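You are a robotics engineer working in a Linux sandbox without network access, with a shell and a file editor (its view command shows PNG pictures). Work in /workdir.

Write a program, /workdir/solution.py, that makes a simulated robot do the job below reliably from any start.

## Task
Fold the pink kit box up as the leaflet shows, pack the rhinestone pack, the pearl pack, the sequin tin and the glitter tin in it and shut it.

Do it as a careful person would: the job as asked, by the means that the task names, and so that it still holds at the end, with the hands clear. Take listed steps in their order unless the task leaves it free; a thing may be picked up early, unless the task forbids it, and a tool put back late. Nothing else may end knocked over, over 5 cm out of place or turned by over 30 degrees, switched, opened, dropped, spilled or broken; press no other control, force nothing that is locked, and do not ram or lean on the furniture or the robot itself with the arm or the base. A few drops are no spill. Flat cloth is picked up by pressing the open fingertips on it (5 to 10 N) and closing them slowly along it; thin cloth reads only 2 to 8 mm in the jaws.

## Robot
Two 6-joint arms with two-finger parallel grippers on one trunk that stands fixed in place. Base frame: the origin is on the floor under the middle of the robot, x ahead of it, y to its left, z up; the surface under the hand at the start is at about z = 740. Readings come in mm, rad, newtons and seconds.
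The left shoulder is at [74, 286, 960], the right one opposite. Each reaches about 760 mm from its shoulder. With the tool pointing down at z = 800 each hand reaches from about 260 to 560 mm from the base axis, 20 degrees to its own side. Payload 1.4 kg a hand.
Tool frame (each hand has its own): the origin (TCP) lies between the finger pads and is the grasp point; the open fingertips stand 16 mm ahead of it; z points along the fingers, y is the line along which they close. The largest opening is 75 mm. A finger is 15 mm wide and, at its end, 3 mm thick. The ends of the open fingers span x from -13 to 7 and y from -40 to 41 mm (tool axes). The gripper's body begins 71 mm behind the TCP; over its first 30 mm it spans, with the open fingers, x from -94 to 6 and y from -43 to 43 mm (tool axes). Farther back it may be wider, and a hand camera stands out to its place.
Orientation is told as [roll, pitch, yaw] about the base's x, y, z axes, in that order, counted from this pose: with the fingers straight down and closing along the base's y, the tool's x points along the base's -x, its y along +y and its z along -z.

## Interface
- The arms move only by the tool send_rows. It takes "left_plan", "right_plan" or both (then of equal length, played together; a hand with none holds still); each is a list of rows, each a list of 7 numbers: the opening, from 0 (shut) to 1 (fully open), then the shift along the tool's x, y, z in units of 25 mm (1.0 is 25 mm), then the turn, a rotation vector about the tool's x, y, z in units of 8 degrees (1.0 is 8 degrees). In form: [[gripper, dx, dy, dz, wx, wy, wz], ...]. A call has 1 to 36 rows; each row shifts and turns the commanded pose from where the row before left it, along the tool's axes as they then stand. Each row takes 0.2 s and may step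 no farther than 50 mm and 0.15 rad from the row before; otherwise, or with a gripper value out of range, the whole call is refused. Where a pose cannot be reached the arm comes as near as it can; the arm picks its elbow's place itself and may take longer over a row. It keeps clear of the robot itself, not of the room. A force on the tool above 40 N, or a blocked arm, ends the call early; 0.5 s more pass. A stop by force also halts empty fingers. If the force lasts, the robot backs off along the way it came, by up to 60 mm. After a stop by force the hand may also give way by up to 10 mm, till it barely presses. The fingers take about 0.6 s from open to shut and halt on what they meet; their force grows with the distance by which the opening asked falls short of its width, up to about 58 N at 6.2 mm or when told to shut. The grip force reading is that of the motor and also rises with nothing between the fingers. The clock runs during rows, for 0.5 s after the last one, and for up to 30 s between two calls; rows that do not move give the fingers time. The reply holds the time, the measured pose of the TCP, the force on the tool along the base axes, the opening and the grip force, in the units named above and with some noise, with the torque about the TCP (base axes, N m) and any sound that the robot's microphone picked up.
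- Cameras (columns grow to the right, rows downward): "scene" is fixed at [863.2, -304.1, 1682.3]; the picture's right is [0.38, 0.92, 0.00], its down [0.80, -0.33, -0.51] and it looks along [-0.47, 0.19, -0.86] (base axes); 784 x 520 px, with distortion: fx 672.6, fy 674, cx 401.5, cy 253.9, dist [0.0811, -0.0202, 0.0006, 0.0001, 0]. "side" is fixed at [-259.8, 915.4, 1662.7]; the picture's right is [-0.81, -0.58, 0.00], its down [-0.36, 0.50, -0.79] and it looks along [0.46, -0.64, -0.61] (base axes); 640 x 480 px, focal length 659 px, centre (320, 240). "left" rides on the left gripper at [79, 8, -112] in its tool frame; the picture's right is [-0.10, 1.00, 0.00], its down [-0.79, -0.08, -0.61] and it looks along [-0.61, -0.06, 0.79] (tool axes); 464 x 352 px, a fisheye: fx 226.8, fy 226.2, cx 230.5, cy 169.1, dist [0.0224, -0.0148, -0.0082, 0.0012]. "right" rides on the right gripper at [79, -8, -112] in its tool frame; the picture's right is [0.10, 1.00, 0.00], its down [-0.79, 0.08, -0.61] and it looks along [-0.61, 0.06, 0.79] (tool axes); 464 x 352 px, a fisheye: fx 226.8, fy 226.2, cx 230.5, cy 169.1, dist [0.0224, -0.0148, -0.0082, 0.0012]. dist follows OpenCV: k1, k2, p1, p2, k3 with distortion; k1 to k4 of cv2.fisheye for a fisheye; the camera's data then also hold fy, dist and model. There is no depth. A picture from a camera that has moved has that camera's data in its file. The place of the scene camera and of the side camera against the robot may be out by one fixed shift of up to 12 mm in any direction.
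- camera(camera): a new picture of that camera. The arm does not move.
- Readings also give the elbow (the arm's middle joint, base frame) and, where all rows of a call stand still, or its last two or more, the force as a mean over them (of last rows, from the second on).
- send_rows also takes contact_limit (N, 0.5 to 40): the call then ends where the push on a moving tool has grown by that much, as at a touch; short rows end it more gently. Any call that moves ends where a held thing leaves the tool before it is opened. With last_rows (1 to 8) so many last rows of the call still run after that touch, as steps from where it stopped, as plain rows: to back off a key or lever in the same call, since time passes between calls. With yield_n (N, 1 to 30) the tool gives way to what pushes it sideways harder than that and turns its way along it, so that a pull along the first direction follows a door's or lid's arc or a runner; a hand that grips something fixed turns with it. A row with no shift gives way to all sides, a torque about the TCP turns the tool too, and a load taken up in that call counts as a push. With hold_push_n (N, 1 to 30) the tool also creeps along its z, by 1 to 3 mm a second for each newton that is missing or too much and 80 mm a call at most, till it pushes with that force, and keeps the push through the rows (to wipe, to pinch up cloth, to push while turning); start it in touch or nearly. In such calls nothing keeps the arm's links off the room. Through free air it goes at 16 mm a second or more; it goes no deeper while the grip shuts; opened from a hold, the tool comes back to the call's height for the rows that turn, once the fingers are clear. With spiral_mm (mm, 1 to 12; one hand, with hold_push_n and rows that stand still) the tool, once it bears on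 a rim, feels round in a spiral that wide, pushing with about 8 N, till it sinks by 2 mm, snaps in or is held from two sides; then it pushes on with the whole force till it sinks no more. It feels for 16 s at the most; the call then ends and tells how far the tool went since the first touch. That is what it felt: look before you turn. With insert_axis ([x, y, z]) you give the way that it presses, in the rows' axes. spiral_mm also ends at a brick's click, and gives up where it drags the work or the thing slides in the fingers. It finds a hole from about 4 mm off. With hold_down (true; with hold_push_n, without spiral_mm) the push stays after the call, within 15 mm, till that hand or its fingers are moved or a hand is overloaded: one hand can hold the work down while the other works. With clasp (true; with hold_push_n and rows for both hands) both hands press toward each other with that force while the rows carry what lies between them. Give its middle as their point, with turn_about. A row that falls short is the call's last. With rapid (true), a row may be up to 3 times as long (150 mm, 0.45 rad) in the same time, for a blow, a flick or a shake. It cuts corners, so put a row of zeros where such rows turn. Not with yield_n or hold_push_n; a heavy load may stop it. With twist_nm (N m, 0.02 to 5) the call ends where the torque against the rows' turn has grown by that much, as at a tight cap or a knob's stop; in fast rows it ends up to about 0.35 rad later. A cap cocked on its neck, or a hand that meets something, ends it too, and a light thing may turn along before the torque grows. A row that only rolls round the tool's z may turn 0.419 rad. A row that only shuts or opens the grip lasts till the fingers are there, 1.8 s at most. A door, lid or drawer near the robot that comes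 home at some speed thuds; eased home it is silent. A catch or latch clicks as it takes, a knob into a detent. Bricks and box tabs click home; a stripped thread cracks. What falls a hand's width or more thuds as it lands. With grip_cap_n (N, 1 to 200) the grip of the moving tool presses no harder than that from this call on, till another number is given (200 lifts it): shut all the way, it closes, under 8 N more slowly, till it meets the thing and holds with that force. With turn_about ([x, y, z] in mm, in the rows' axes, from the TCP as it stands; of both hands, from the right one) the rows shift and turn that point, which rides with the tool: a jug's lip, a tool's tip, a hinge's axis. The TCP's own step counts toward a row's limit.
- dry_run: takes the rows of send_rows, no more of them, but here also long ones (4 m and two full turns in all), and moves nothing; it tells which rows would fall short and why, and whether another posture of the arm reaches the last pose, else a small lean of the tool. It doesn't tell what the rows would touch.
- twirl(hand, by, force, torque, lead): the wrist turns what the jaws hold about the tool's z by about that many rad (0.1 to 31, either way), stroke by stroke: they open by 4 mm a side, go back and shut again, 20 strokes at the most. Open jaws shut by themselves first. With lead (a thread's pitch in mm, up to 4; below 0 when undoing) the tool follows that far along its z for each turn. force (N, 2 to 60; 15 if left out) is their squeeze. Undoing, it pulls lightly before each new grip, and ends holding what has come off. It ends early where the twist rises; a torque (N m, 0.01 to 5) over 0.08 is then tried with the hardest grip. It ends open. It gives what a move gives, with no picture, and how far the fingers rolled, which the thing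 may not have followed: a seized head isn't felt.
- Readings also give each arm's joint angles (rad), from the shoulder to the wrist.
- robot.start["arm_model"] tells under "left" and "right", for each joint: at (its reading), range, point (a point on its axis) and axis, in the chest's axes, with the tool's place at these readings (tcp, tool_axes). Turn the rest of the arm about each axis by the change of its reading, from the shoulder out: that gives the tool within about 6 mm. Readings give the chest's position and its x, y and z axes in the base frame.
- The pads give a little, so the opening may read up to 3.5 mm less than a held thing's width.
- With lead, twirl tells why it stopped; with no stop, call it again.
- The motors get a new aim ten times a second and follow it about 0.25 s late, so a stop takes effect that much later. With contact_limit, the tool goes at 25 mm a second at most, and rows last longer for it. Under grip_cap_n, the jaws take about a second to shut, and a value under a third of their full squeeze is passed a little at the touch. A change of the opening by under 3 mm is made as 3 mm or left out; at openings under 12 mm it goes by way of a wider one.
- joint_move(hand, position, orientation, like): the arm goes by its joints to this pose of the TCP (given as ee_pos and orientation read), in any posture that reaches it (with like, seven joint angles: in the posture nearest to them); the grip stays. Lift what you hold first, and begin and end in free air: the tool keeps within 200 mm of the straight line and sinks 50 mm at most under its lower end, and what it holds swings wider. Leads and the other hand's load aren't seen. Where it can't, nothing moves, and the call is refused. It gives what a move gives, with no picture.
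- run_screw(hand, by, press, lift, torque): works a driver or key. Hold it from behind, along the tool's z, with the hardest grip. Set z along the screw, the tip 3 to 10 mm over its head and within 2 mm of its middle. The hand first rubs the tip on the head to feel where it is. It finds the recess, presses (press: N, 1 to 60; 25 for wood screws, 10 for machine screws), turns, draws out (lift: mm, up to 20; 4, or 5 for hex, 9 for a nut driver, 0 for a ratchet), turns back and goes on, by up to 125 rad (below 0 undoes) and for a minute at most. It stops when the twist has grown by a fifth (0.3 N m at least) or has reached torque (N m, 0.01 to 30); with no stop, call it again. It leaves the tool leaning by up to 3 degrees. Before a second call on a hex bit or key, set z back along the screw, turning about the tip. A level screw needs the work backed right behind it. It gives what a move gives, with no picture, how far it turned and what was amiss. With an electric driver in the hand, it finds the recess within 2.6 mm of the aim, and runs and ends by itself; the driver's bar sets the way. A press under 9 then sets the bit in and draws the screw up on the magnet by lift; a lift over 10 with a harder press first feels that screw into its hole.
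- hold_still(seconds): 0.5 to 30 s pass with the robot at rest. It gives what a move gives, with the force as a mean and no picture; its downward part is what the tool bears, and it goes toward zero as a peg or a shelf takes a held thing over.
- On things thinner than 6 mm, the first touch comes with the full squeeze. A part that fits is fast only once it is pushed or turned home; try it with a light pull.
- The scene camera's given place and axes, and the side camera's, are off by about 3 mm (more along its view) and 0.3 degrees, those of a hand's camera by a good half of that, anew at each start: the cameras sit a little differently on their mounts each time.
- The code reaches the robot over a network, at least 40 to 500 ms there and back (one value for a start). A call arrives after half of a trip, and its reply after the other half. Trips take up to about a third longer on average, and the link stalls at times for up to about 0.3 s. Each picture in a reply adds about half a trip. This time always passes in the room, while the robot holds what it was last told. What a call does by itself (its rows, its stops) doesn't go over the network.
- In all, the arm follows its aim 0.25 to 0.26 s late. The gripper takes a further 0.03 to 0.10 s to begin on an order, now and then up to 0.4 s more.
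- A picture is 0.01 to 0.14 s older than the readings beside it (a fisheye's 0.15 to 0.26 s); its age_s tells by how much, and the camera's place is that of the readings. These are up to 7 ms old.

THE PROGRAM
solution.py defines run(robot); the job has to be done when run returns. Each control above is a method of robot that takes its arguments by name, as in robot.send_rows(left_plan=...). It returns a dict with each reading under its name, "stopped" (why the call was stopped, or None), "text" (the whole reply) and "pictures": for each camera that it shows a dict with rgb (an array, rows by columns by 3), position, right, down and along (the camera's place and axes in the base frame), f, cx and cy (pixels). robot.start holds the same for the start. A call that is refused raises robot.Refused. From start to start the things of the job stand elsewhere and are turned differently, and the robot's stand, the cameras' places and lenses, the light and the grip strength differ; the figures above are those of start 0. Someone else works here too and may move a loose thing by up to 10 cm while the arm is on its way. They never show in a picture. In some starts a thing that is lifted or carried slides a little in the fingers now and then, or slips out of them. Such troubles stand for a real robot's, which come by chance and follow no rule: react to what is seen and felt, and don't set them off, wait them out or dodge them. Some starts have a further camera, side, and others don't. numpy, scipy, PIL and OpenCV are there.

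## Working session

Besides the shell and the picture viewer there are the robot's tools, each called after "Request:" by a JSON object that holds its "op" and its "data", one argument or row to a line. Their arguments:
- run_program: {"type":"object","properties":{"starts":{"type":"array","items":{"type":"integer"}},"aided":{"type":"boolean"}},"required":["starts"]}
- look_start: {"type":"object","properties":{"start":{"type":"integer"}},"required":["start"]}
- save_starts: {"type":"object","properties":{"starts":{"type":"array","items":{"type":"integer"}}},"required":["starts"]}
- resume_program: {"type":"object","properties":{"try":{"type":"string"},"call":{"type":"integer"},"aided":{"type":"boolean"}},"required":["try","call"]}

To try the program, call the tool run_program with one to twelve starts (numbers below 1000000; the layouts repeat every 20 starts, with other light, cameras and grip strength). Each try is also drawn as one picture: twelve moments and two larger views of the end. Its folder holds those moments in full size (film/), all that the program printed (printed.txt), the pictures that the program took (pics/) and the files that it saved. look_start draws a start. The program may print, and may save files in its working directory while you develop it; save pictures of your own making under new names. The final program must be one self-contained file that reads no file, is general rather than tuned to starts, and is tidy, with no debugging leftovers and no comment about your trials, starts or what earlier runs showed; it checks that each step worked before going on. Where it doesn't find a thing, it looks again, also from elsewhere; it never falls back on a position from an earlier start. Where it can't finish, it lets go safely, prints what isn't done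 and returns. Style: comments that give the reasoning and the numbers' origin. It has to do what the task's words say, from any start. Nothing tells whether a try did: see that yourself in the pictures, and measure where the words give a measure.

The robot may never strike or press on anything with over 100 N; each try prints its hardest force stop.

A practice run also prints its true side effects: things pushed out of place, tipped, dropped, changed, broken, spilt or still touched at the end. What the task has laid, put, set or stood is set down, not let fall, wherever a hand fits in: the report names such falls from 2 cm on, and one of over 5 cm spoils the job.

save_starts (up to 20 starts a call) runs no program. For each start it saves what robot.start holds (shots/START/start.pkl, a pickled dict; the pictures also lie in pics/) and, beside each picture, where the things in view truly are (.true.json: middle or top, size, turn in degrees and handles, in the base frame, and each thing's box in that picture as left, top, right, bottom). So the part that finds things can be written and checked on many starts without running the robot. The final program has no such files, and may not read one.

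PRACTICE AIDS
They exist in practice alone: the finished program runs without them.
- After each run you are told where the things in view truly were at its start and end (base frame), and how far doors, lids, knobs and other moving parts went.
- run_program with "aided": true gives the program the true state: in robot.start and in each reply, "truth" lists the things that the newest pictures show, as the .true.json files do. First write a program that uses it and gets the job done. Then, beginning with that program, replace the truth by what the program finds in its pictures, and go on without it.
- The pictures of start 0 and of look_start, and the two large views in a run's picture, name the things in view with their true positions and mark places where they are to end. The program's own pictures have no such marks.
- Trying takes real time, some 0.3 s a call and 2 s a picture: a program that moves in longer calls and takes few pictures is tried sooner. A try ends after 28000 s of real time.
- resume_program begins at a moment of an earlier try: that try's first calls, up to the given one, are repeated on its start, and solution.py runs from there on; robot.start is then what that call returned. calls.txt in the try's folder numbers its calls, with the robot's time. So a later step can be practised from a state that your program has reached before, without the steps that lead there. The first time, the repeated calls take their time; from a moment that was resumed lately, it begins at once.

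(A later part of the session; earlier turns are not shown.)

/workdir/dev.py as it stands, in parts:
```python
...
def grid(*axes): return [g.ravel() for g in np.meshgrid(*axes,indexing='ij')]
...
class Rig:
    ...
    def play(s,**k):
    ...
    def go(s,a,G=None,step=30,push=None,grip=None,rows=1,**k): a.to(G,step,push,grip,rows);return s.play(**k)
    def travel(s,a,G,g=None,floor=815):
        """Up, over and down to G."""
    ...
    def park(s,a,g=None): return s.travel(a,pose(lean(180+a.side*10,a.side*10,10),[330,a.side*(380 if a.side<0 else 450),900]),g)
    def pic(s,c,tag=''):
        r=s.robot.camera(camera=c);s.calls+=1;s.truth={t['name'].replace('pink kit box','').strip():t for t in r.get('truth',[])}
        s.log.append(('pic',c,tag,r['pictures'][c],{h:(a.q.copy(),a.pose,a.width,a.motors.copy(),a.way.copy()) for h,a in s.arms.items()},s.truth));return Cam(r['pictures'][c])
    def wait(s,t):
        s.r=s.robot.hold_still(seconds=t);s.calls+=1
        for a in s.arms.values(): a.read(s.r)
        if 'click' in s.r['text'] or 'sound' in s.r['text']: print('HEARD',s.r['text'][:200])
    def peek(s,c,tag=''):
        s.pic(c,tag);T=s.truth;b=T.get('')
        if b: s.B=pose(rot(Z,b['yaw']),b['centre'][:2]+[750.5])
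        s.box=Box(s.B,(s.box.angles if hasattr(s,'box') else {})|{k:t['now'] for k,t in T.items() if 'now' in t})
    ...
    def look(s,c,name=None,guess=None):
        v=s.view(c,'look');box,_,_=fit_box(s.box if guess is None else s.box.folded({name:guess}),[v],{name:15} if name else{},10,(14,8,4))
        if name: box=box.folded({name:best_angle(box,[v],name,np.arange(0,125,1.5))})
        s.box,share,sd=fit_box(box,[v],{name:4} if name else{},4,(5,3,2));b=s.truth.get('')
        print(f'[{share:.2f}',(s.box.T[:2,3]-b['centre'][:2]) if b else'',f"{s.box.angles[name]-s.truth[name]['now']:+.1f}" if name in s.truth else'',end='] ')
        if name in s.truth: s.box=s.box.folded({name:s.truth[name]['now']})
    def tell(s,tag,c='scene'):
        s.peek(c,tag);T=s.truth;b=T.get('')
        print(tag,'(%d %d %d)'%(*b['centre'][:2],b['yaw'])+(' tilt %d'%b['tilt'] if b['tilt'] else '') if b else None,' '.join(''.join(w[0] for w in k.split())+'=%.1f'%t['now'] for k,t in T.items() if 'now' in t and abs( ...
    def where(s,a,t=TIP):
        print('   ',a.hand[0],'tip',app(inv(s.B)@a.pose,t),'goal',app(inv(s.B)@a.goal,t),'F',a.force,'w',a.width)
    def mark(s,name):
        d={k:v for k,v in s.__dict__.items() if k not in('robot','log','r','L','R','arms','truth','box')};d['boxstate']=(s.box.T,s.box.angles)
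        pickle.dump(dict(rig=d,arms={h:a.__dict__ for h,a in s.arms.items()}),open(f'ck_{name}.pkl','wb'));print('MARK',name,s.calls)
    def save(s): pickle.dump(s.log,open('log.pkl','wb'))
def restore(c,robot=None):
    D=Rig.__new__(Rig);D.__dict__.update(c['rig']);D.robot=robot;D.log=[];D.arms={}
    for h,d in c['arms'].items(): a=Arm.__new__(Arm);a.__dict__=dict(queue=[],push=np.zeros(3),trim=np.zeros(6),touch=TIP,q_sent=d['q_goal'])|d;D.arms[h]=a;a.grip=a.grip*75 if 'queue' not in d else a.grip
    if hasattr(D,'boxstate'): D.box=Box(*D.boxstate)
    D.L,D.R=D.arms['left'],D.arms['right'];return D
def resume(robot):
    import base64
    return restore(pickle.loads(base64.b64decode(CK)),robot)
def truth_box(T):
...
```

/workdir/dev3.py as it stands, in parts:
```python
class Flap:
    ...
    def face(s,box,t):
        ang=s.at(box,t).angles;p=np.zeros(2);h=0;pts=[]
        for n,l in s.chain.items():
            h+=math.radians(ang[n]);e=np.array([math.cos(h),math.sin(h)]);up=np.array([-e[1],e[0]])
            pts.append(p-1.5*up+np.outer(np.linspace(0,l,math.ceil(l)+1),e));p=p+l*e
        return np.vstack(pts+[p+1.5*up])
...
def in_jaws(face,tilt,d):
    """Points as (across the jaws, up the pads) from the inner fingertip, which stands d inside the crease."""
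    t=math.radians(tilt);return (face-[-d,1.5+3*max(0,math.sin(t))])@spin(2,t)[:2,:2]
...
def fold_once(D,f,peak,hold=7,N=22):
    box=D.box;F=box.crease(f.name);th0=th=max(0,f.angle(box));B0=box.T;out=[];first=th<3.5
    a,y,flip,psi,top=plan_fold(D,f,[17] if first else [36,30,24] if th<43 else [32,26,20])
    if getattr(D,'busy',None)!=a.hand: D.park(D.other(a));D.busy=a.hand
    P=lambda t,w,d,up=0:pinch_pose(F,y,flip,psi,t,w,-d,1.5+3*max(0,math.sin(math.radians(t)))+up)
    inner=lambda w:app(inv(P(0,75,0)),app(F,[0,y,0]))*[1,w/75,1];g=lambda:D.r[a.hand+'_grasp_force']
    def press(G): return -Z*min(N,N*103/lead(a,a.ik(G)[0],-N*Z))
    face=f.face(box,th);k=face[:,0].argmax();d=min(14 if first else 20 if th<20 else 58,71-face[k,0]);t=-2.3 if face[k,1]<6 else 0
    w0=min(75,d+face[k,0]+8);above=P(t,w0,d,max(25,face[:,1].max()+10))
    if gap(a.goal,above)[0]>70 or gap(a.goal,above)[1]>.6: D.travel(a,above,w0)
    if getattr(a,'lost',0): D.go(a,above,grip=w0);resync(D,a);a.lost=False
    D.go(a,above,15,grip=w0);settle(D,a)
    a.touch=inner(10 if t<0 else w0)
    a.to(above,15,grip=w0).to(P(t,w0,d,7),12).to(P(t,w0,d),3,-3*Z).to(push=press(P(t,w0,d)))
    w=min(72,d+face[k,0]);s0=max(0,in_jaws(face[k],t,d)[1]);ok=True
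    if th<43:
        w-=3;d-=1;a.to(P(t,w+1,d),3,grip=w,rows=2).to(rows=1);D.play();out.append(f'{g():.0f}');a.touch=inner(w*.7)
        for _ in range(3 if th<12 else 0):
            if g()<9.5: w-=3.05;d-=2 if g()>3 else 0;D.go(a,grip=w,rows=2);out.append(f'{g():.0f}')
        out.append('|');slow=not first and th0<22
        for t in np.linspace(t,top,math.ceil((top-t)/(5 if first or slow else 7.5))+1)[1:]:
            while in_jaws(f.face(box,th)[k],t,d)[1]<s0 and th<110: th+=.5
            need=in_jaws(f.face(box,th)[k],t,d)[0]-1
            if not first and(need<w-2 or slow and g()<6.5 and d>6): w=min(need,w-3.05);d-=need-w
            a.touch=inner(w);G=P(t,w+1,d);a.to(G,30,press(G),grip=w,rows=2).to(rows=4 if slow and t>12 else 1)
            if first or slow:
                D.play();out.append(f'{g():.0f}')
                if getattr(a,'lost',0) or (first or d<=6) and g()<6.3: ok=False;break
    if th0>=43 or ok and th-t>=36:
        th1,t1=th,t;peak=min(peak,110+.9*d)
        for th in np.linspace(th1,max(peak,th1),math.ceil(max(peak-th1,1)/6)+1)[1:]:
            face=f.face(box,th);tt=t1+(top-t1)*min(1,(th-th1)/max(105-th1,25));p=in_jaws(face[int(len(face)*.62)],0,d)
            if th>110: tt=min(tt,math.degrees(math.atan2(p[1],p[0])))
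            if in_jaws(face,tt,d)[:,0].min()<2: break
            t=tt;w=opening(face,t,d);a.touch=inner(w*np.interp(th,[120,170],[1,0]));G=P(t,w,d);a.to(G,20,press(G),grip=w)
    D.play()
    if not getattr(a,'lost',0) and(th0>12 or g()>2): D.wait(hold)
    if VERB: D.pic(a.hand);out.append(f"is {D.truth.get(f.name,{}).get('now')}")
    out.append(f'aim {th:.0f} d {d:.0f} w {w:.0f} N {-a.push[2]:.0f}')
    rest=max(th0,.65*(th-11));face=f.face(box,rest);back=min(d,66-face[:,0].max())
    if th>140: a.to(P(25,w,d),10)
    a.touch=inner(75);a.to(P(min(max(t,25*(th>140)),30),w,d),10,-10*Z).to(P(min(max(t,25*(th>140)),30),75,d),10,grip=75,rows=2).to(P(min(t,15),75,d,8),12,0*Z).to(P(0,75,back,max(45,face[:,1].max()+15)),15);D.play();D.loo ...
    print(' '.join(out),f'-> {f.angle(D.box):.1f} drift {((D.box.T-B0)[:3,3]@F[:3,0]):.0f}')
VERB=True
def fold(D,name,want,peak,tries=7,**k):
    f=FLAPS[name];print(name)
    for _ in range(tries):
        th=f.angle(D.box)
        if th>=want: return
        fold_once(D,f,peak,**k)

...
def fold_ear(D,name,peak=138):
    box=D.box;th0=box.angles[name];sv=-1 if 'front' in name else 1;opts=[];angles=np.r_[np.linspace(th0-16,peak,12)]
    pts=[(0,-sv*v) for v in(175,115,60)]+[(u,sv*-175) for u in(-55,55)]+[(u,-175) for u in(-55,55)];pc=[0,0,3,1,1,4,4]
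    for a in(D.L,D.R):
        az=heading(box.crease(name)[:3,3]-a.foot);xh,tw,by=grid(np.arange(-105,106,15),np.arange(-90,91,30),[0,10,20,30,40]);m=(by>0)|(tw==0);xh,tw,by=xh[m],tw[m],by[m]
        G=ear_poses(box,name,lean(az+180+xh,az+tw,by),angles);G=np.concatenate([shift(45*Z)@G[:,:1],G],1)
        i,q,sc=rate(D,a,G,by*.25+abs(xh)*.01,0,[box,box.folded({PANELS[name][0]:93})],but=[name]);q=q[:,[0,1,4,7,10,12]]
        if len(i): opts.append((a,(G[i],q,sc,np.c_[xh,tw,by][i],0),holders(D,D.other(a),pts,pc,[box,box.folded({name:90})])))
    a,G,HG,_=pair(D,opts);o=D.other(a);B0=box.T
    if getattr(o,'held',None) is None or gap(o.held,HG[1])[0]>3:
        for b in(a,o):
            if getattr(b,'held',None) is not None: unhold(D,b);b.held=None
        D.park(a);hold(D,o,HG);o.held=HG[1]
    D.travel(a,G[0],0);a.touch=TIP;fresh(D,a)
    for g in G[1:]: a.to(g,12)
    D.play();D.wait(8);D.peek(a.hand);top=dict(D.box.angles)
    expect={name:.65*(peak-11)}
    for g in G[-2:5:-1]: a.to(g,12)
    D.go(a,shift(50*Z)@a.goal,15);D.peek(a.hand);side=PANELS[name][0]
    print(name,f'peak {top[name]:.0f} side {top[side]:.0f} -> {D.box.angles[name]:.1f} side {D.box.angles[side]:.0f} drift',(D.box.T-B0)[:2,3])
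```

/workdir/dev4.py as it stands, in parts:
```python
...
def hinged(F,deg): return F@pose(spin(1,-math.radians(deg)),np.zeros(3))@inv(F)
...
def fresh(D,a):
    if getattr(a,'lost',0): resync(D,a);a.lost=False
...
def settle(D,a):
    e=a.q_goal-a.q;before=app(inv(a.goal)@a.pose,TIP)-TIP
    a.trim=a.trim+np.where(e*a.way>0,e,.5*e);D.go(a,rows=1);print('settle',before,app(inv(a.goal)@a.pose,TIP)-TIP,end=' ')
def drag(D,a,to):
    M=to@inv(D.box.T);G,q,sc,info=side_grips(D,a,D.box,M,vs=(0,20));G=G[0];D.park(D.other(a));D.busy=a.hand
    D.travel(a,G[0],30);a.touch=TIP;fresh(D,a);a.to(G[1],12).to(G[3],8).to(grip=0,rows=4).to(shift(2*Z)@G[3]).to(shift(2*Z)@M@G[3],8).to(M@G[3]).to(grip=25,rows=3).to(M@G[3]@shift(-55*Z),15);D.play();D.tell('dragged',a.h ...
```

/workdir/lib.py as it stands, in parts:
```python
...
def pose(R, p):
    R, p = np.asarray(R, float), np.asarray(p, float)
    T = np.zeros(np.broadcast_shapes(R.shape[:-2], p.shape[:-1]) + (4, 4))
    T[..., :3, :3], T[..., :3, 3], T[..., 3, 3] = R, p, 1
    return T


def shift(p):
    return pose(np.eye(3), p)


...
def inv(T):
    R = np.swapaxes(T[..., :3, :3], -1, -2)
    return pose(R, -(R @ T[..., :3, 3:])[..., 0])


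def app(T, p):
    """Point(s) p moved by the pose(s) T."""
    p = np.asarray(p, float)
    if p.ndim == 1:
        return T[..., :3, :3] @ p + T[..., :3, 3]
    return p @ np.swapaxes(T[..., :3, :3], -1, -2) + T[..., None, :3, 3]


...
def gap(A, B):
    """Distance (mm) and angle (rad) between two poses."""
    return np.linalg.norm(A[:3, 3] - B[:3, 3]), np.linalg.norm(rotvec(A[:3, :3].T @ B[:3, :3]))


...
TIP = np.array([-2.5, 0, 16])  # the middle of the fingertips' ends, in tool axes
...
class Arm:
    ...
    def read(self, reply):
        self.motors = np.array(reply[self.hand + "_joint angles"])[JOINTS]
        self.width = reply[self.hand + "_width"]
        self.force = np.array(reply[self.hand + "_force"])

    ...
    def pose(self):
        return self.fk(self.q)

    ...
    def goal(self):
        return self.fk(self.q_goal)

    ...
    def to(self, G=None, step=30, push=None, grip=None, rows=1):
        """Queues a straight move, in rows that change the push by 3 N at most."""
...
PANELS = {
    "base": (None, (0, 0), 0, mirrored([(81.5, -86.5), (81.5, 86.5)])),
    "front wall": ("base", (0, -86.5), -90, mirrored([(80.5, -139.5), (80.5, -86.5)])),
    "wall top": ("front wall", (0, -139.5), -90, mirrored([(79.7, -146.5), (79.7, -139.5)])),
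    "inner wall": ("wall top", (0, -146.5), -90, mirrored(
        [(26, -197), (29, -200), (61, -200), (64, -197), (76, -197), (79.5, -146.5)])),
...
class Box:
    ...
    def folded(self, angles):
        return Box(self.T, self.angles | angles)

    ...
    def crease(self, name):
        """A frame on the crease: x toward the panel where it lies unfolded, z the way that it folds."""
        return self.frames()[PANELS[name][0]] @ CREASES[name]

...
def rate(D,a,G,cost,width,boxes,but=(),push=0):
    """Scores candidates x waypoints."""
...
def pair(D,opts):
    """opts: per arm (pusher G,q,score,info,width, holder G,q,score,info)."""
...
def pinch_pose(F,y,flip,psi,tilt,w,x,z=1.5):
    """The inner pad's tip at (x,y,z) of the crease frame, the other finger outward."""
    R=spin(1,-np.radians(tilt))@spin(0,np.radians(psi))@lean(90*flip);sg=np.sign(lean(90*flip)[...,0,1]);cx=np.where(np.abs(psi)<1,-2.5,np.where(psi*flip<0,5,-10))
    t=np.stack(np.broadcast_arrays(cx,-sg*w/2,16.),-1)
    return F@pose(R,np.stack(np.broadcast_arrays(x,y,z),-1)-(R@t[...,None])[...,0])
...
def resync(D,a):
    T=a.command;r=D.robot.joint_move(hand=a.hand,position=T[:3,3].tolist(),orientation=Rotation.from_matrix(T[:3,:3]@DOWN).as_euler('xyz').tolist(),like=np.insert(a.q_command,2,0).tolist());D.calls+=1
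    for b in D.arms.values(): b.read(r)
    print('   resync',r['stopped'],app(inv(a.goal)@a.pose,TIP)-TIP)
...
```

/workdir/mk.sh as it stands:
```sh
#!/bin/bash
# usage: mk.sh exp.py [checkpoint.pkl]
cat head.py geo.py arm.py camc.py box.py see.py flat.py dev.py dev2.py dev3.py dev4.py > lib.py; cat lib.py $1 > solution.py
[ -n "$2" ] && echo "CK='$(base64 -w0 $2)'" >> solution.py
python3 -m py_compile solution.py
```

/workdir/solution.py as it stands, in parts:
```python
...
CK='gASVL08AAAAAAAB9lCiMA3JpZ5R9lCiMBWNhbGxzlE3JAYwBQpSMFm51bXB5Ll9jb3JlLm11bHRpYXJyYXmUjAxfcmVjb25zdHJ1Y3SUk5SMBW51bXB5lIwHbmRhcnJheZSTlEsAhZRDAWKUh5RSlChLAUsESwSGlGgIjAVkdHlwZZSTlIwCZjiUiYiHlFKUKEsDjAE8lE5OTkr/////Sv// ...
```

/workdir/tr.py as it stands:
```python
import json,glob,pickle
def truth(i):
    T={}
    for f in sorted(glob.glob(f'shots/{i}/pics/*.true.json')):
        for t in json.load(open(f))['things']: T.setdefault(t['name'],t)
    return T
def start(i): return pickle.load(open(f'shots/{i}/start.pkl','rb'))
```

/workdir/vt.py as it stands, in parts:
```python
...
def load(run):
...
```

Request:
{"op": "resume_program", "data": {
  "try": "035_start10",
  "call": 457,
  "aided": true
}}

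```text
start 10: the program ran to its end; ended at 1214 s after 91 calls; force stops 0; side effects: none; picture: runs/036_start10/film.png
truly, at the start (base frame, mm): pink kit box middle [385.0, 65.0, 750.0], turned -1.0 degrees; rhinestone pack middle [365.0, -179.0, 758.0], turned 112.0 degrees; pink kit box inside top [385.0, 67.0, 752.0], turned -1.0 degrees; pearl pack middle [265.0, -118.0, 758.0], turned -83.0 degrees; sequin tin middle [279.0, -210.0, 758.0], turned -78.0 degrees; glitter tin middle [260.0, -299.0, 758.0], turned 15.0 degrees; pink kit box left side middle [277.0, 67.0, 750.0], turned to -0.0 degrees (shut 90.0, open 0.0); pink kit box left front ear middle [275.0, -46.0, 750.0], turned to -0.0 degrees (shut 90.0, open 0.0); pink kit box front wall middle [383.0, -48.0, 750.0], turned to -0.0 degrees (shut 90.0, open 0.0); teal project board middle [385.0, 67.0, 744.0], turned -91.0 degrees; pink kit box wall top middle [383.0, -78.0, 750.0], turned to -0.0 degrees (shut 90.0, open 0.0); pink kit box left back ear middle [278.0, 179.0, 750.0], turned to 0.0 degrees (shut 90.0, open 0.0); pink kit box inner wall middle [382.0, -107.0, 750.0], turned to -0.0 degrees (shut 90.0, open 0.0); pink kit box back wall middle [386.0, 179.0, 750.0], turned to -0.0 degrees (shut 90.0, open 0.0); pink kit box right side middle [493.0, 64.0, 750.0], turned to -0.0 degrees (shut 90.0, open 0.0); pink kit box right front ear middle [491.0, -49.0, 750.0], turned to -0.0 degrees (shut 90.0, open 0.0)
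truly, at the end (base frame, mm): pink kit box middle [437.0, 46.0, 751.0], turned -10.0 degrees; rhinestone pack middle [365.0, -179.0, 758.0], turned 112.0 degrees; pink kit box inside top [437.0, 48.0, 752.0], turned -10.0 degrees; pearl pack middle [245.0, -117.0, 758.0], turned -88.0 degrees; sequin tin middle [279.0, -210.0, 758.0], turned -78.0 degrees; glitter tin middle [260.0, -299.0, 758.0], turned 15.0 degrees; pink kit box left lid wing middle [384.0, 285.0, 761.0], turned to 30.4 degrees (shut 90.0, open 0.0); pink kit box lid middle [477.0, 264.0, 750.0], turned to 0.0 degrees (shut 90.0, open 0.0); pink kit box lid flap middle [491.0, 343.0, 772.0], turned to 93.3 degrees (shut 90.0, open 0.0); pink kit box left back ear middle [400.0, 137.0, 778.0], turned to 91.7 degrees (shut 90.0, open 0.0); pink kit box back wall middle [457.0, 158.0, 751.0], turned to -0.1 degrees (shut 90.0, open 0.0); pink kit box right lid wing middle [573.0, 250.0, 751.0], turned to 0.3 degrees (shut 90.0, open 0.0); pink kit box right back ear middle [503.0, 119.0, 777.0], turned to 89.7 degrees (shut 90.0, open 0.0); pink kit box left side middle [356.0, 61.0, 777.0], turned to 89.0 degrees (shut 90.0, open 0.0); teal project board middle [386.0, 67.0, 744.0], turned -91.0 degrees; pink kit box right side middle [517.0, 32.0, 777.0], turned to 89.8 degrees (shut 90.0, open 0.0)
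truly, parts that move: pink kit box left side turns from 90 (shut) to 0 (open) degrees: -0 at the start, -0 to 89.7 on the way, 89 at the end; pink kit box left front ear turns from 90 (shut) to 0 (open) degrees: -0 at the start, -0 to 89.6 on the way, 89.6 at the end; pink kit box front wall turns from 90 (shut) to 0 (open) degrees: -0 at the start, -0 to 89.5 on the way, 89.5 at the end; pink kit box wall top turns from 90 (shut) to 0 (open) degrees: -0 at the start, -0 to 82 on the way, 81.9 at the end; pink kit box left back ear turns from 90 (shut) to 0 (open) degrees: 0 at the start, 0 to 92.6 on the way, 91.7 at the end; pink kit box inner wall turns from 90 (shut) to 0 (open) degrees: -0 at the start, -0 to 97.2 on the way, 97.2 at the end; pink kit box back wall turns from 90 (shut) to 0 (open) degrees: -0 at the start, -0.3 to -0 on the way, -0.1 at the end; pink kit box right side turns from 90 (shut) to 0 (open) degrees: -0 at the start, -0 to 90.1 on the way, 89.8 at the end
   resync None [2.3 0.5 2.6]
dragged (395 71 1) rs=90.1 rfe=89.6 wt=81.9 iw=97.2 fw=89.5 rbe=90.3 lfe=89.6 lf=93.7 ls=89.4 lbe=92.0
left lid wing
  choose l -10 1 0 17    resync None [0.8 3.8 2.4]
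settle [0.4 3.9 2.5] [0.9 4.2 2.9] [0.91 [-2.2  0.4] -3.6] 0 6 12 | 11 10 7 5 is 24.0 aim 26 d 11 w 50 N 22 -> 8.9 drift 2
  choose l -10 -1 0 36 settle [ 0.3 -2.4  0.8] [ 0.5 -3.7  2.1] [0.75 [-1.7  1.8] +2.2] 0 5 14 | 12 9 6 6 6 2 1 5 is 48.5 aim 56 d 5 w 44 N 22 -> 25.4 drift -2
  choose l -10 -1 0 36 settle [1.1 1.7 1.2] [1.1 1.9 1. ] [0.66 [-3.   2.8] +1.9] 0 | is 59.6 aim 135 d 28 w 19 N 22 -> 25.6 drift -10
  choose l -10 -1 0 30 settle [-0.   3.  -0.5] [-0.1  4.3 -1. ] [0.67 [-3.1  2.6] +1.6] 0 | is 59.5 aim 135 d 28 w 20 N 22 -> 25.8 drift -11
  choose l -10 -1 0 30 settle [ 0.4  1.3 -0.9] [ 0.4  1.4 -0.4] [0.64 [-2.3  1.6] +2.3] 0 | is 14.1 aim 136 d 28 w 20 N 22 -> 23.4 drift -8
  choose l -10 -1 0 30 settle [ 0.2 -0.1  1. ] [ 0.2 -0.1  1. ] [0.63 [-2.3  4. ] +2.8] 0 | is 23.9 aim 135 d 28 w 20 N 22 -> 23.9 drift 0
  choose l -10 -1 0 30 settle [ 1.2 -2.8  1. ] [ 0.6 -2.1  1.7] [0.68 [-2.1  2.8] +1.6] 0 | is 24.2 aim 135 d 28 w 20 N 22 -> 24.2 drift -0
  choose l -10 -1 0 30 settle [-0.8 -2.1  1.5] [-0.8 -1.7  0.9] [0.63 [-2.1  3.6] +0.3] 0 | is 49.7 aim 135 d 28 w 20 N 22 -> 30.4 drift -12
right lid wing
NOTE no pinch right lid wing
```

```bash
cd /workdir && python3 - <<'E'
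import pickle,numpy as np
np.set_printoptions(precision=1,suppress=True,linewidth=200)
L=pickle.load(open('runs/036_start10/log.pkl','rb'))
M=[x for x in L if x[0]=='move' and 'left' in x[1]]
for p,m in zip(M[:-1],M[1:]):
    a,b=p[1]['left'],m[1]['left']
    if np.abs(a[1]-b[1]).max()<1e-6 and np.abs(a[2]-b[2]).max()<.03 and np.abs(a[2]-b[2]).max()>1e-4:
        print('way',a[3],'lag',(a[2]-a[0])*1e3,'dcmd',(b[2]-a[2])*1e3,'moved',(b[0]-a[0])*1e3)
E
```

```text
(no output)
```

```bash
cd /workdir && python3 - <<'E'
import pickle,numpy as np
np.set_printoptions(precision=1,suppress=True,linewidth=200)
L=pickle.load(open('runs/036_start10/log.pkl','rb'))
M=[x for x in L if x[0]=='move' and 'left' in x[1]]
for p,m in zip(M[:-1],M[1:]):
    a,b=p[1]['left'],m[1]['left']
    if np.abs(a[1]-b[1]).max()<1e-3 and np.abs(a[2]-a[1]).max()<.04 and np.abs(b[2]-b[1]).max()<.05:
        print('way',a[3],'lag',(a[2]-a[0])*1e3,'dcmd',(b[2]-a[2])*1e3,'moved',(b[0]-a[0])*1e3)
print(len(M))
for m in M[:8]: a=m[1]['left'];print(a[3],(a[2]-a[0])*1e3,(a[1]-a[0])*1e3,a[5])
E
```

```text
way [ 0.4  1.   1.  -1.   1.   0.4] lag [ 2.1 16.3  2.1 -6.6  8.7  7.1] dcmd [ 0.  0.  0. -0.  0.  0.] moved [0. 0. 0. 0. 0. 0.]
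way [ 0.4  1.   1.  -1.   1.   0.4] lag [ 2.1 16.3  2.1 -6.6  8.7  7.1] dcmd [0. 0. 0. 0. 0. 0.] moved [ 0.  7.  0. -2.  2.  0.]
way [ 0.4  1.   1.  -1.   1.   0.4] lag [ 2.1  9.3  2.1 -4.6  6.7  7.1] dcmd [ 0.4 -2.8 -4.5  2.7 -0.6  4.1] moved [2. 2. 0. 0. 0. 2.]
way [ 0.7  1.   1.  -1.   1.  -1. ] lag [ 0.2 15.3  4.9 -9.   5.5 -8.3] dcmd [-0.  0.  0. -0. -0. -0.] moved [0. 0. 0. 0. 0. 0.]
way [ 0.7  1.   1.  -1.   1.  -1. ] lag [ 0.2 15.3  4.9 -9.   5.5 -8.3] dcmd [-1.3  0.3 -3.1  0.5 -1.2 -1.3] moved [0. 7. 0. 0. 0. 0.]
way [-1.  1. -1. -1.  1. -1.] lag [  3.4   9.7 -12.6  -1.5  10.8  -2.3] dcmd [ 4.3 -2.8  0.7  4.   4.   3. ] moved [ 0. -1.  0.  0.  0.  0.]
way [-1.  1. -1. -1.  1. -1.] lag [-1.2  5.3 -1.3 -9.2  9.1 -5.7] dcmd [-0.2 -3.6  6.  -3.7 -0.9 -0.3] moved [ 0. -2.  0. -4.  0.  0.]
way [-1.  1. -1. -1.  1. -1.] lag [-0.8 11.5 -6.5 -7.2  8.4 -5.5] dcmd [ 0.2  2.6  0.4  1.  -0.8  0.1] moved [ 0.  2.  0. -2.  0.  1.]
way [ 1.  1. -1. -1.  1. -1.] lag [ 7.9  6.4 -4.  -9.8  9.5 -4.7] dcmd [ 0.8 -2.6  1.4 -1.6  0.4  0.4] moved [0. 0. 0. 0. 0. 0.]
way [-1.   1.   1.  -1.  -0.5 -1. ] lag [ 1.9  9.4 10.  -9.7 -6.5 -5.4] dcmd [ 1.   0.4 -3.3  0.1 -3.7 -0.2] moved [ 2.  4. -2. -2.  0.  1.]
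way [ 0.8  1.   1.  -1.  -1.  -0.1] lag [ 7.1 12.4  1.2 -0.7 -7.5  3.4] dcmd [-0.5  3.  -6.   4.5  1.3  1.2] moved [ 0. -2.  0.  0.  0.  0.]
59
[-1. -1. -1.  1. -1. -1.] [  3.2 -17.4 -11.7   7.9 -10.3   3.2] [10.2 -1.1  0.8 -3.7 -0.9 10.4] 75.0
[ 0.4  1.   1.  -1.   1.   0.4] [ 2.1 16.3  2.1 -6.6  8.7  7.1] [ -0.9   0.  -10.4   4.9  -0.5   4. ] 68.0
[ 0.4  1.   1.  -1.   1.   0.4] [ 2.1 16.3  2.1 -6.6  8.7  7.1] [ -0.9   0.  -10.4   4.9  -0.5   4. ] 68.0
[ 0.4  1.   1.  -1.   1.   0.4] [ 2.1  9.3  2.1 -4.6  6.7  7.1] [ -0.9  -7.  -10.4   6.9  -2.5   4. ] 68.0
[ 0.4  1.   1.  -1.   1.   0.4] [ 0.6  4.5 -2.4 -1.9  6.1  9.3] [ -2.9  -9.  -10.4   6.9  -2.5   2. ] 68.0
[ 1.  1. -1.  1.  1.  1.] [ 6.5 61.3 23.3 21.7 91.   7.1] [ -0.5 -10.5  -0.7  -8.6 -14.4  -0.5] 55.9
[ 1.  1. -1.  1.  1.  1.] [ 6.5 61.3 33.3 42.6 94.1  5.3] [ -0.5 -14.5   5.3 -19.6 -17.4  -2.5] 54.1
[ 1.  1. -1.  1.  1.  1.] [ 3.5 59.3 38.3 34.6 94.1  3.3] [ -3.5 -16.5  10.3 -27.6 -17.4  -4.5] 52.6
```

```bash
cd /workdir
python3 - <<'E'
s=open('dev3.py').read()
a=s.index("    w=min(72,d+face[k,0]);s0=");b=s.index("        th1,t1=th,t;peak=")
s=s[:a]+'''    w=min(72,d+face[k,0]);s0=max(0,in_jaws(face[k],t,d)[1]);ok=True
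    if th<40:
        for _ in range(6):
            w-=3.05;a.touch=inner(w*.7);a.to(P(t,w+1,d-1),3,grip=w,rows=2).to(rows=1);D.play();out.append(f'{g():.0f}')
            if g()>=9.5: break
        c=d+face[k,0]-w;out.append(f'c {c:.1f} |');weak=0
        for t in np.linspace(t,top,math.ceil((top-t)/5)+1)[1:]:
            while in_jaws(f.face(box,th)[k],t,d)[1]<s0 and th<110: th+=.5
            need=in_jaws(f.face(box,th)[k],t,d)[0]-c
            if not first and(need<w-2.5 and g()<12 or g()<6.5): w=min(need,w-3.05);out.append('v')
            a.touch=inner(w);G=P(t,w+1,d-1);a.to(G,30,press(G),grip=w,rows=2).to(rows=3 if t>12 else 1)
            D.play();out.append(f'{g():.0f}');weak=weak+1 if g()<2 else 0
            if getattr(a,'lost',0) or first and g()<6.3 or weak==2: ok=False;break
    else:
'''+s[b:]
s=s.replace("d=min(14 if first else 20 if th<20 else 58,71-face[k,0])","d=min(14 if th<20 else 20 if th<40 else 58,68-face[k,0])").replace("w0=min(75,d+face[k,0]+8)","w0=min(75,d+face[k,0]+9)").replace("if th<43 else [32","if th<40 else [32")
s=s.replace("D.look(a.hand,f.name,rest)\n","D.pic(a.hand,'above');D.go(a,shift(-F[:3,0]*(130-back)+20*Z)@a.goal);D.look(a.hand,f.name,rest)\n")
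s=s.replace("if gap(a.goal,above)[0]>70 or","if gap(a.goal,above)[0]>170 or").replace("D.go(a,above,15,grip=w0);settle","a.to(shift(Z*max(0,a.goal[2,3]-above[2,3]))@above,30);D.go(a,above,15,grip=w0);settle").replace("if getattr(a,'lost',0): D.go(a,above,grip=w0);resync(D,a);a.lost=False","fresh(D,a)")
open('dev3.py','w').write(s)
s=open('dev4.py').read()
s=s.replace("a.trim=a.trim+np.where(e*a.way>0,e,.5*e);D.go(a,rows=1)","a.trim=a.trim+np.where((e*a.way>0)&(abs(a.way)==1),e*.7,0);a.way=np.where(abs(e)>.002,np.sign(e),a.way);D.go(a,rows=2)")
s+='''
def lid_up(D):
    box=D.box;a,o=D.L,D.R;F=box.crease('front wall');K=box.crease('back wall');Fl=box.crease('lid flap')
    flip,psi,t=grid([1,-1],[0,-10,10,-20,20,-30,30],[0]);G=pinch_pose(F,0,flip,psi,t,0,-3.5+0*t,30+0*t);G=np.stack([G@shift(-55*Z),G],1)
    i,q,sc=rate(D,o,G,abs(psi)*.2,30,[box],but=['front wall','wall top','inner wall','left front ear','right front ear']);H=G[i[0]]
    D.park(a);D.travel(o,H[0],30);o.touch=TIP;fresh(D,o);o.to(H[1],12).to(grip=0,rows=4).to(push=-6*Z);D.play()
    G=hinged(Fl,box.angles['lid flap']-90)@pinch_pose(Fl,0,flip,psi,t,0,0*t,22+0*t);G=np.stack([G@shift(-50*Z),G,hinged(K,30)@G,hinged(K,55)@G,hinged(K,30)@G@shift(-50*Z)],1)
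    i,q,sc=rate(D,a,G[:,:4],abs(psi)*.2,25,[box],but=['lid flap']);G=G[i[0]];print('choose flap grip',flip[i[0]],psi[i[0]])
    D.travel(a,G[0],25);a.touch=TIP;fresh(D,a);a.to(G[1],12).to(grip=0,rows=4)
    for k in range(4,56,4): a.to(hinged(K,k)@G[1])
    D.play();D.wait(5);D.tell('lifted')
    for k in range(50,27,-4): a.to(hinged(K,k)@G[1])
    a.to(grip=25,rows=3).to(G[4],15);D.play();D.tell('released');return H
def lid_way(phi,r=120):
    p=math.radians(phi)
    if phi<=90: return (r+53)*math.cos(p)+5*math.sin(p),(r+53)*math.sin(p)-5*math.cos(p)
    return r*math.cos(p)+4*math.sin(p),53+r*math.sin(p)-1.5*math.cos(p)
def lid_over(D,H):
    box=D.box;a,o=D.L,D.R;K=box.crease('back wall')
    way=[(240,130,-52),(235,45,-52),(185,40,-52)]+[(*lid_way(p),np.interp(p,[45,80,135,170],[-52,-32,-20,-8])) for p in range(22,131,6)]+[(*lid_way(p),np.interp(p,[135,170],[-20,-8])) for p in(140,150,158,164,170,175,180)]
    flip,psi=grid([1,-1],[0,-10,10,-20,20]);G=np.stack([pinch_pose(K,0*psi,flip,psi,t+0*psi,0,x+0*psi,z+0*psi) for x,z,t in way],1)
    i,q,sc=rate(D,a,G,abs(psi)*.2,0,[box],but=list(PANELS));G=G[i[0]];print('choose sweep',flip[i[0]],psi[i[0]])
    D.travel(a,G[0],0,floor=930)
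    for g in G[1:15]: a.to(g,12)
    D.play();D.tell('upright')
    for g in G[15:-7]: a.to(g,12)
    o.to(push=0*Z).to(grip=30,rows=3).to(H[0]@shift(-20*Z),20).to(shift([0,-80,0])@H[0]@shift(-20*Z),25);D.play();D.tell('130','right');D.mark('b')
    for g in G[-7:]: D.go(a,g,8);D.tell('','right');print('    err',app(inv(K)@a.pose,TIP)[::2]-app(inv(K)@a.goal,TIP)[::2])
    for N in(5,12): D.go(a,push=-N*Z);D.wait(2);D.tell(f'{N} N','right')
    D.mark('c');a.to(push=0*Z).to(shift(25*Z)@a.goal,5);D.play();D.wait(3);D.tell('free','right')
'''
open('dev4.py','w').write(s)
s=open('dev.py').read()
s=s.replace("    return restore(pickle.loads(base64.b64decode(CK)),robot)","    D=restore(pickle.loads(base64.b64decode(CK)),robot)\n    return D")
open('dev.py','w').write(s)
E
cat > e18.py <<'E'
def run(robot):
    D=resume(robot);D.L.lost=D.R.lost=True
    try:
        D.peek('left');drag(D,D.R,pose(np.eye(3),[395,70,750.5]));D.peek('scene');D.box=D.box.folded({'lid flap':94})
        fold(D,'left lid wing',76,138,7);fold(D,'right lid wing',76,138,7);D.tell('wings');D.mark('a')
        lid_over(D,lid_up(D))
    except Failed as e: print('NOTE',e)
    finally: D.mark('end');D.save()
E
./mk.sh e18.py runs/035_start10/ck_a.pkl && W=100 python3 mock.py 10
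```

```text
mock ok
  choose l 5 -1 -24 17    resync None [ 0.  0. -0.]
10 c 3.0 | 10 10 10 10 is None aim 27 d 14 w 56 N 22 -> 10.5 drift 0
  choose l -10 -1 -24 36 settle [-0.  0. -0.] [-0.  0. -0.] 
10 c 3.0 | 10 10 10 v 10 10 10 v 10 10 is None aim 59 d 14 w 50 N 22 -> 31.2 drift 0
  choose l 5 -1 -12 36 settle [ 0.  0. -0.] [ 0. -0. -0.] 
10 c 3.0 | 10 v 10 10 v 10 10 v 10 v 10 10 is None aim 89 d 20 w 42 N 22 -> 50.5 drift 0
  choose l 5 -1 -12 32 settle [ 0. -0. -0.] [-0.  0. -0.] 
is None aim 138 d 38 w 26 N 22 -> 82.5 drift 0
  choose l 10 1 0 17 settle [ 0.  0. -0.] [ 0.  0. -0.] 
10 c 3.0 | 10 10 10 10 is None aim 27 d 14 w 56 N 22 -> 10.7 drift 0
  choose l 10 1 24 36 settle [ 0.  0. -0.] [ 0.  0. -0.] 
10 c 3.0 | 10 10 10 v 10 10 10 v 10 10 is None aim 59 d 14 w 50 N 22 -> 31.3 drift 0
  choose l 10 1 0 30 settle [ 0.  0. -0.] [ 0.  0. -0.] 
10 c 3.0 | 10 v 10 10 v 10 v 10 10 is None aim 79 d 20 w 46 N 20 -> 44.4 drift 0
  choose l 10 1 0 32 settle [ 0.  0. -0.] [ 0.  0. -0.] 
is None aim 138 d 34 w 23 N 19 -> 82.5 drift 0
choose flap grip 1 -30
choose sweep 1 -20
```

Request:
{"op": "resume_program", "data": {
  "try": "035_start10",
  "call": 457,
  "aided": true
}}

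```text
start 10: the program ran to its end; ended at 1345 s after 191 calls; force stops 0; side effects: kit box front is still touched; kit box inner is still touched; kit box flap is still touched; picture: runs/037_start10/film.png
truly, at the start (base frame, mm): pink kit box middle [385.0, 65.0, 750.0], turned -1.0 degrees; rhinestone pack middle [365.0, -179.0, 758.0], turned 112.0 degrees; pink kit box inside top [385.0, 67.0, 752.0], turned -1.0 degrees; pearl pack middle [265.0, -118.0, 758.0], turned -83.0 degrees; sequin tin middle [279.0, -210.0, 758.0], turned -78.0 degrees; glitter tin middle [260.0, -299.0, 758.0], turned 15.0 degrees; pink kit box left side middle [277.0, 67.0, 750.0], turned to -0.0 degrees (shut 90.0, open 0.0); pink kit box left front ear middle [275.0, -46.0, 750.0], turned to -0.0 degrees (shut 90.0, open 0.0); pink kit box front wall middle [383.0, -48.0, 750.0], turned to -0.0 degrees (shut 90.0, open 0.0); teal project board middle [385.0, 67.0, 744.0], turned -91.0 degrees; pink kit box wall top middle [383.0, -78.0, 750.0], turned to -0.0 degrees (shut 90.0, open 0.0); pink kit box left back ear middle [278.0, 179.0, 750.0], turned to 0.0 degrees (shut 90.0, open 0.0); pink kit box inner wall middle [382.0, -107.0, 750.0], turned to -0.0 degrees (shut 90.0, open 0.0); pink kit box back wall middle [386.0, 179.0, 750.0], turned to -0.0 degrees (shut 90.0, open 0.0); pink kit box right side middle [493.0, 64.0, 750.0], turned to -0.0 degrees (shut 90.0, open 0.0); pink kit box right front ear middle [491.0, -49.0, 750.0], turned to -0.0 degrees (shut 90.0, open 0.0)
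truly, at the end (base frame, mm): pink kit box middle [391.0, 63.0, 751.0], turned 3.0 degrees; rhinestone pack middle [365.0, -179.0, 758.0], turned 112.0 degrees; pink kit box inside top [391.0, 65.0, 753.0], turned 3.0 degrees; pearl pack middle [245.0, -117.0, 758.0], turned -88.0 degrees; sequin tin middle [279.0, -210.0, 758.0], turned -78.0 degrees; glitter tin middle [260.0, -299.0, 758.0], turned 15.0 degrees; pink kit box wall top middle [395.0, -20.0, 804.0], turned to 81.6 degrees (shut 90.0, open 0.0); pink kit box inner wall middle [395.0, -17.0, 778.0], turned to 98.8 degrees (shut 90.0, open 0.0); pink kit box front wall middle [395.0, -23.0, 777.0], turned to 90.4 degrees (shut 90.0, open 0.0); pink kit box lid flap middle [382.0, 270.0, 930.0], turned to 91.0 degrees (shut 90.0, open 0.0); pink kit box left front ear middle [342.0, -22.0, 778.0], turned to 90.0 degrees (shut 90.0, open 0.0); pink kit box lid middle [383.0, 239.0, 852.0], turned to 13.1 degrees (shut 90.0, open 0.0); teal project board middle [385.0, 67.0, 744.0], turned -91.0 degrees; pink kit box right lid wing middle [462.0, 228.0, 867.0], turned to 86.5 degrees (shut 90.0, open 0.0); pink kit box left side middle [309.0, 59.0, 778.0], turned to 88.9 degrees (shut 90.0, open 0.0); pink kit box left lid wing middle [302.0, 222.0, 867.0], turned to 76.2 degrees (shut 90.0, open 0.0)
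truly, parts that move: pink kit box left side turns from 90 (shut) to 0 (open) degrees: -0 at the start, -0 to 89.4 on the way, 88.9 at the end; pink kit box left front ear turns from 90 (shut) to 0 (open) degrees: -0 at the start, -0 to 90 on the way, 90 at the end; pink kit box front wall turns from 90 (shut) to 0 (open) degrees: -0 at the start, -0 to 90.4 on the way, 90.4 at the end; pink kit box wall top turns from 90 (shut) to 0 (open) degrees: -0 at the start, -0 to 82 on the way, 81.6 at the end; pink kit box left back ear turns from 90 (shut) to 0 (open) degrees: 0 at the start, 0 to 92 on the way, 91.7 at the end; pink kit box inner wall turns from 90 (shut) to 0 (open) degrees: -0 at the start, -0 to 98.8 on the way, 98.8 at the end; pink kit box back wall turns from 90 (shut) to 0 (open) degrees: -0 at the start, -0.2 to -0 on the way, 0 at the end; pink kit box right side turns from 90 (shut) to 0 (open) degrees: -0 at the start, -0 to 89.8 on the way, 89.4 at the end
 0) rs=89.8 rfe=89.6 wt=81.9 iw=97.2 fw=89.5 rbe=90.3 lfe=89.6 lf=93.7 ls=89.4
left lid wing
  choose l -10 1 0 17    resync None [-0.   3.5  2.7]
settle [0.4 3.5 2.7] [-0.4 -0.9 -1.7] [0.90 [-1.5 -0.5] +3.5] 0 7 20 c 9.1 | 18 13 11 0 is 3.9 aim 27 d 14 w 50 N 22 -> 3.9 drift 1
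  choose l -10 -1 0 36 settle [ 0.9 -1.6  1.5] [ 0.4 -0.2 -0.4] [0.53 [-2.1  1.1] +0.5] 0 0 2 13 c 12.2 | 12 11 8 8 v 5 v 7 6 v 25 is 42.2 aim 55 d 14 w 38 N 22 -> 21.1 drift -2
  choose l -10 -1 0 36 settle [ 1.  -2.9  1. ] [-1.1  3.3 -1.3] [0.54 [-2.6  2.6] +3.2] 0 0 8 12 c 12.2 | 10 7 v 4 v 7 4 v 7 5 v 14 is 59.7 aim 76 d 20 w 38 N 22 -> 32.7 drift -4
  choose l -10 -1 0 36 settle [ 0.5 -2.5  2. ] [-0.2 -1.  -1.1] [0.58 [-0.9  2.2] +3.2] 0 0 6 12 c 12.2 | 7 v 4 v 7 3 v 3 v 6 v 13 13 is 76.5 aim 91 d 20 w 31 N 22 -> 43.6 drift -5
  choose l -10 -1 0 32 settle [-0.  -0.7  1.4] [-0.1 -2.   0.8] [0.63 [-1.6  2.1] -2.0] is 118.5 aim 138 d 34 w 23 N 22 -> 69.8 drift -0
  choose l -10 -1 0 32 settle [ 0.6 -0.9  0.9] [-0.7 -1.7  0.6] [0.64 [-1.2  2.3] -2.2] is 130.2 aim 138 d 51 w 35 N 22 -> 77.0 drift -0
right lid wing
  choose l -5 1 12 17 settle [-0.  -0.3 -0.7] [ 0.  -1.4 -0.3] [0.72 [-5.1  1.8] +1.6] 9 8 13 c 9.1 | 11 10 8 6 is 25.7 aim 27 d 14 w 50 N 22 -> 10.1 drift -6
  choose l -5 1 24 24 settle [-1.6 -0.2  1.1] [-1.4 -1.7  1.6] [0.68 [-3.1  0.9] +0.8] 11 c 3.0 | 9 6 v 7 4 v 6 is 42.9 aim 43 d 14 w 50 N 22 -> 21.0 drift -1
  choose l -5 1 24 24 settle [ 1.9 -1.5  0.7] [ 0.5 -3.9  4.2] [0.73 [-4.3  1.5] +2.2] 11 c 3.0 | 6 v 5 v 4 v 4 v 5 is 58.3 aim 58 d 20 w 48 N 22 -> 31.9 drift -3
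  choose l 10 1 12 30 settle [ 1.2 -2.5  4.2] [ 0.7 -2.4  1.7] STOP stopped in row 5 (left hand): the arm was blocked (hand on something outsid []
STOP stopped in row 1 (left hand): the held thing left the tool; the commanded p []
[0.43 [-0.7  1.3] -18.0] 7 9 8 8 7 9 c 18.3 | 2 v 2 v 4 v 1 v 2 is 74.1 aim 72 d 20 w 29 N -0 -> 41.9 drift -2
  choose l 10 1 12 32    resync None [-0.7  0.2  0.2]
settle [1.8 0.5 1.1] [1.5 0.2 1.8] [0.59 [-3.7  1.9] -3.5] is 120.6 aim 138 d 33 w 22 N 19 -> 70.6 drift -4
  choose l 10 1 12 32 settle [-0.2 -1.1  0.6] [-0.1 -1.   1.9] [0.64 [-4.1  1.1] -0.4] is 146.1 aim 138 d 51 w 35 N 22 -> 86.6 drift -0
wings (392 65 2) lf=93.4 llw=76.2 rlw=86.6 lbe=91.7 rbe=89.9 ls=88.8 rs=89.4
MARK a 642
   resync None [ 1.1  1.5 -0. ]
choose flap grip 1 -30
STOP None [('left ', 'row 22 (row 22: the arm would meet the other arm; short by 4.0 mm and 0.017 rad)')]
NOTE short
MARK end 648
```

```bash
cd /workdir && cut -c1-260 runs/037*/printed.txt | head -40
```

```text
   resync None [1.9 0.6 3.7]
dragged (395 72 0) rs=89.8 rfe=89.6 wt=81.9 iw=97.2 fw=89.5 rbe=90.3 lfe=89.6 lf=93.7 ls=89.4
left lid wing
  choose l -10 1 0 17    resync None [-0.   3.5  2.7]
settle [0.4 3.5 2.7] [-0.4 -0.9 -1.7] [0.90 [-1.5 -0.5] +3.5] 0 7 20 c 9.1 | 18 13 11 0 is 3.9 aim 27 d 14 w 50 N 22 -> 3.9 drift 1
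  choose l -10 -1 0 36 settle [ 0.9 -1.6  1.5] [ 0.4 -0.2 -0.4] [0.53 [-2.1  1.1] +0.5] 0 0 2 13 c 12.2 | 12 11 8 8 v 5 v 7 6 v 25 is 42.2 aim 55 d 14 w 38 N 22 -> 21.1 drift -2
  choose l -10 -1 0 36 settle [ 1.  -2.9  1. ] [-1.1  3.3 -1.3] [0.54 [-2.6  2.6] +3.2] 0 0 8 12 c 12.2 | 10 7 v 4 v 7 4 v 7 5 v 14 is 59.7 aim 76 d 20 w 38 N 22 -> 32.7 drift -4
  choose l -10 -1 0 36 settle [ 0.5 -2.5  2. ] [-0.2 -1.  -1.1] [0.58 [-0.9  2.2] +3.2] 0 0 6 12 c 12.2 | 7 v 4 v 7 3 v 3 v 6 v 13 13 is 76.5 aim 91 d 20 w 31 N 22 -> 43.6 drift -5
  choose l -10 -1 0 32 settle [-0.  -0.7  1.4] [-0.1 -2.   0.8] [0.63 [-1.6  2.1] -2.0] is 118.5 aim 138 d 34 w 23 N 22 -> 69.8 drift -0
  choose l -10 -1 0 32 settle [ 0.6 -0.9  0.9] [-0.7 -1.7  0.6] [0.64 [-1.2  2.3] -2.2] is 130.2 aim 138 d 51 w 35 N 22 -> 77.0 drift -0
right lid wing
  choose l -5 1 12 17 settle [-0.  -0.3 -0.7] [ 0.  -1.4 -0.3] [0.72 [-5.1  1.8] +1.6] 9 8 13 c 9.1 | 11 10 8 6 is 25.7 aim 27 d 14 w 50 N 22 -> 10.1 drift -6
  choose l -5 1 24 24 settle [-1.6 -0.2  1.1] [-1.4 -1.7  1.6] [0.68 [-3.1  0.9] +0.8] 11 c 3.0 | 9 6 v 7 4 v 6 is 42.9 aim 43 d 14 w 50 N 22 -> 21.0 drift -1
  choose l -5 1 24 24 settle [ 1.9 -1.5  0.7] [ 0.5 -3.9  4.2] [0.73 [-4.3  1.5] +2.2] 11 c 3.0 | 6 v 5 v 4 v 4 v 5 is 58.3 aim 58 d 20 w 48 N 22 -> 31.9 drift -3
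  choose l 10 1 12 30 settle [ 1.2 -2.5  4.2] [ 0.7 -2.4  1.7] STOP stopped in row 5 (left hand): the arm was blocked (hand on something outsid []
STOP stopped in row 1 (left hand): the held thing left the tool; the commanded p []
[0.43 [-0.7  1.3] -18.0] 7 9 8 8 7 9 c 18.3 | 2 v 2 v 4 v 1 v 2 is 74.1 aim 72 d 20 w 29 N -0 -> 41.9 drift -2
  choose l 10 1 12 32    resync None [-0.7  0.2  0.2]
settle [1.8 0.5 1.1] [1.5 0.2 1.8] [0.59 [-3.7  1.9] -3.5] is 120.6 aim 138 d 33 w 22 N 19 -> 70.6 drift -4
  choose l 10 1 12 32 settle [-0.2 -1.1  0.6] [-0.1 -1.   1.9] [0.64 [-4.1  1.1] -0.4] is 146.1 aim 138 d 51 w 35 N 22 -> 86.6 drift -0
wings (392 65 2) lf=93.4 llw=76.2 rlw=86.6 lbe=91.7 rbe=89.9 ls=88.8 rs=89.4
MARK a 642
   resync None [ 1.1  1.5 -0. ]
choose flap grip 1 -30
STOP None [('left ', 'row 22 (row 22: the arm would meet the other arm; short by 4.0 mm and 0.017 rad)')]
NOTE short
MARK end 648
```

```bash
cd /workdir
python3 - <<'E'
s=open('dev4.py').read()
a=s.index("def lid_up");b=s.index("    D.travel(a,G[0],25)")
s=s[:a]+'''def lid_up(D):
    box=D.box;a,o=D.L,D.R;F=box.crease('front wall');K=box.crease('back wall');Fl=box.crease('lid flap')
    flip,psi,t=grid([1,-1],[0,-10,10,-20,20,-30,30],[0]);G=pinch_pose(F,0,flip,psi,t,0,-3.5+0*t,30+0*t);H=np.stack([G@shift(-55*Z),G],1)
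    j,hq,hsc=rate(D,o,H,abs(psi)*.2,30,[box],but=['front wall','wall top','inner wall','left front ear','right front ear'])
    G=hinged(Fl,box.angles['lid flap']-90)@pinch_pose(Fl,0,flip,psi,t,0,0*t,22+0*t);G=np.stack([G@shift(-50*Z),G,hinged(K,20)@G,hinged(K,36)@G,hinged(K,20)@G@shift(-45*Z)],1)
    i,q,sc=rate(D,a,G,abs(psi)*.2,25,[box],but=['lid flap'])
    _,G,H,_=pair(D,[(a,(G[i],q,sc,np.c_[flip,psi][i],25),(H[j],hq,hsc,np.c_[flip,psi][j]))])
    D.park(a);D.travel(o,H[0],30);o.touch=TIP;fresh(D,o);o.to(H[1],12).to(grip=0,rows=4).to(push=-6*Z);D.play()
'''+s[b:]
s=s.replace("range(4,56,4)","range(4,37,4)").replace("range(50,27,-4)","range(32,19,-4)")
s=s.replace("way=[(240,130,-52),(235,45,-52),(185,40,-52)]","way=[(250,130,-52),(245,20,-52),(190,20,-52),(172,36,-52)]").replace("G[1:15]","G[1:16]").replace("G[15:-7]","G[16:-7]").replace("D.travel(a,G[0],0,floor=930)","D.travel(a,G[0],0,floor=900)")
open('dev4.py','w').write(s)
E
cat > e19.py <<'E'
import time
class Timed:
    def __init__(s,r): s.r=r;s.t={};s.start=r.start;s.c=r.start['clock']
    def __getattr__(s,n):
        def f(**k):
            t=time.time();r=getattr(s.r,n)(**k);e=s.t.setdefault(n+k.get('camera',''),[0,0,0]);e[0]+=1;e[1]+=time.time()-t;e[2]+=r.get('clock',s.c)-s.c;s.c=r.get('clock',s.c);return r
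        return f
def run(robot):
    D=resume(robot);t0=time.time()
    if not hasattr(robot,'rows'): D.robot=Timed(robot)
    try:
        lid_over(D,lid_up(D))
    except Failed as e: print('NOTE',e)
    finally: D.mark('end');D.save();print(time.time()-t0,getattr(D.robot,'t',0))
E
./mk.sh e19.py runs/037_start10/ck_a.pkl && W=100 python3 mock.py 10
```

```text
mock ok
   choose left pushes [1 0] hold [-1  0] clear 74 score 0.1
choose sweep 1 -20
```

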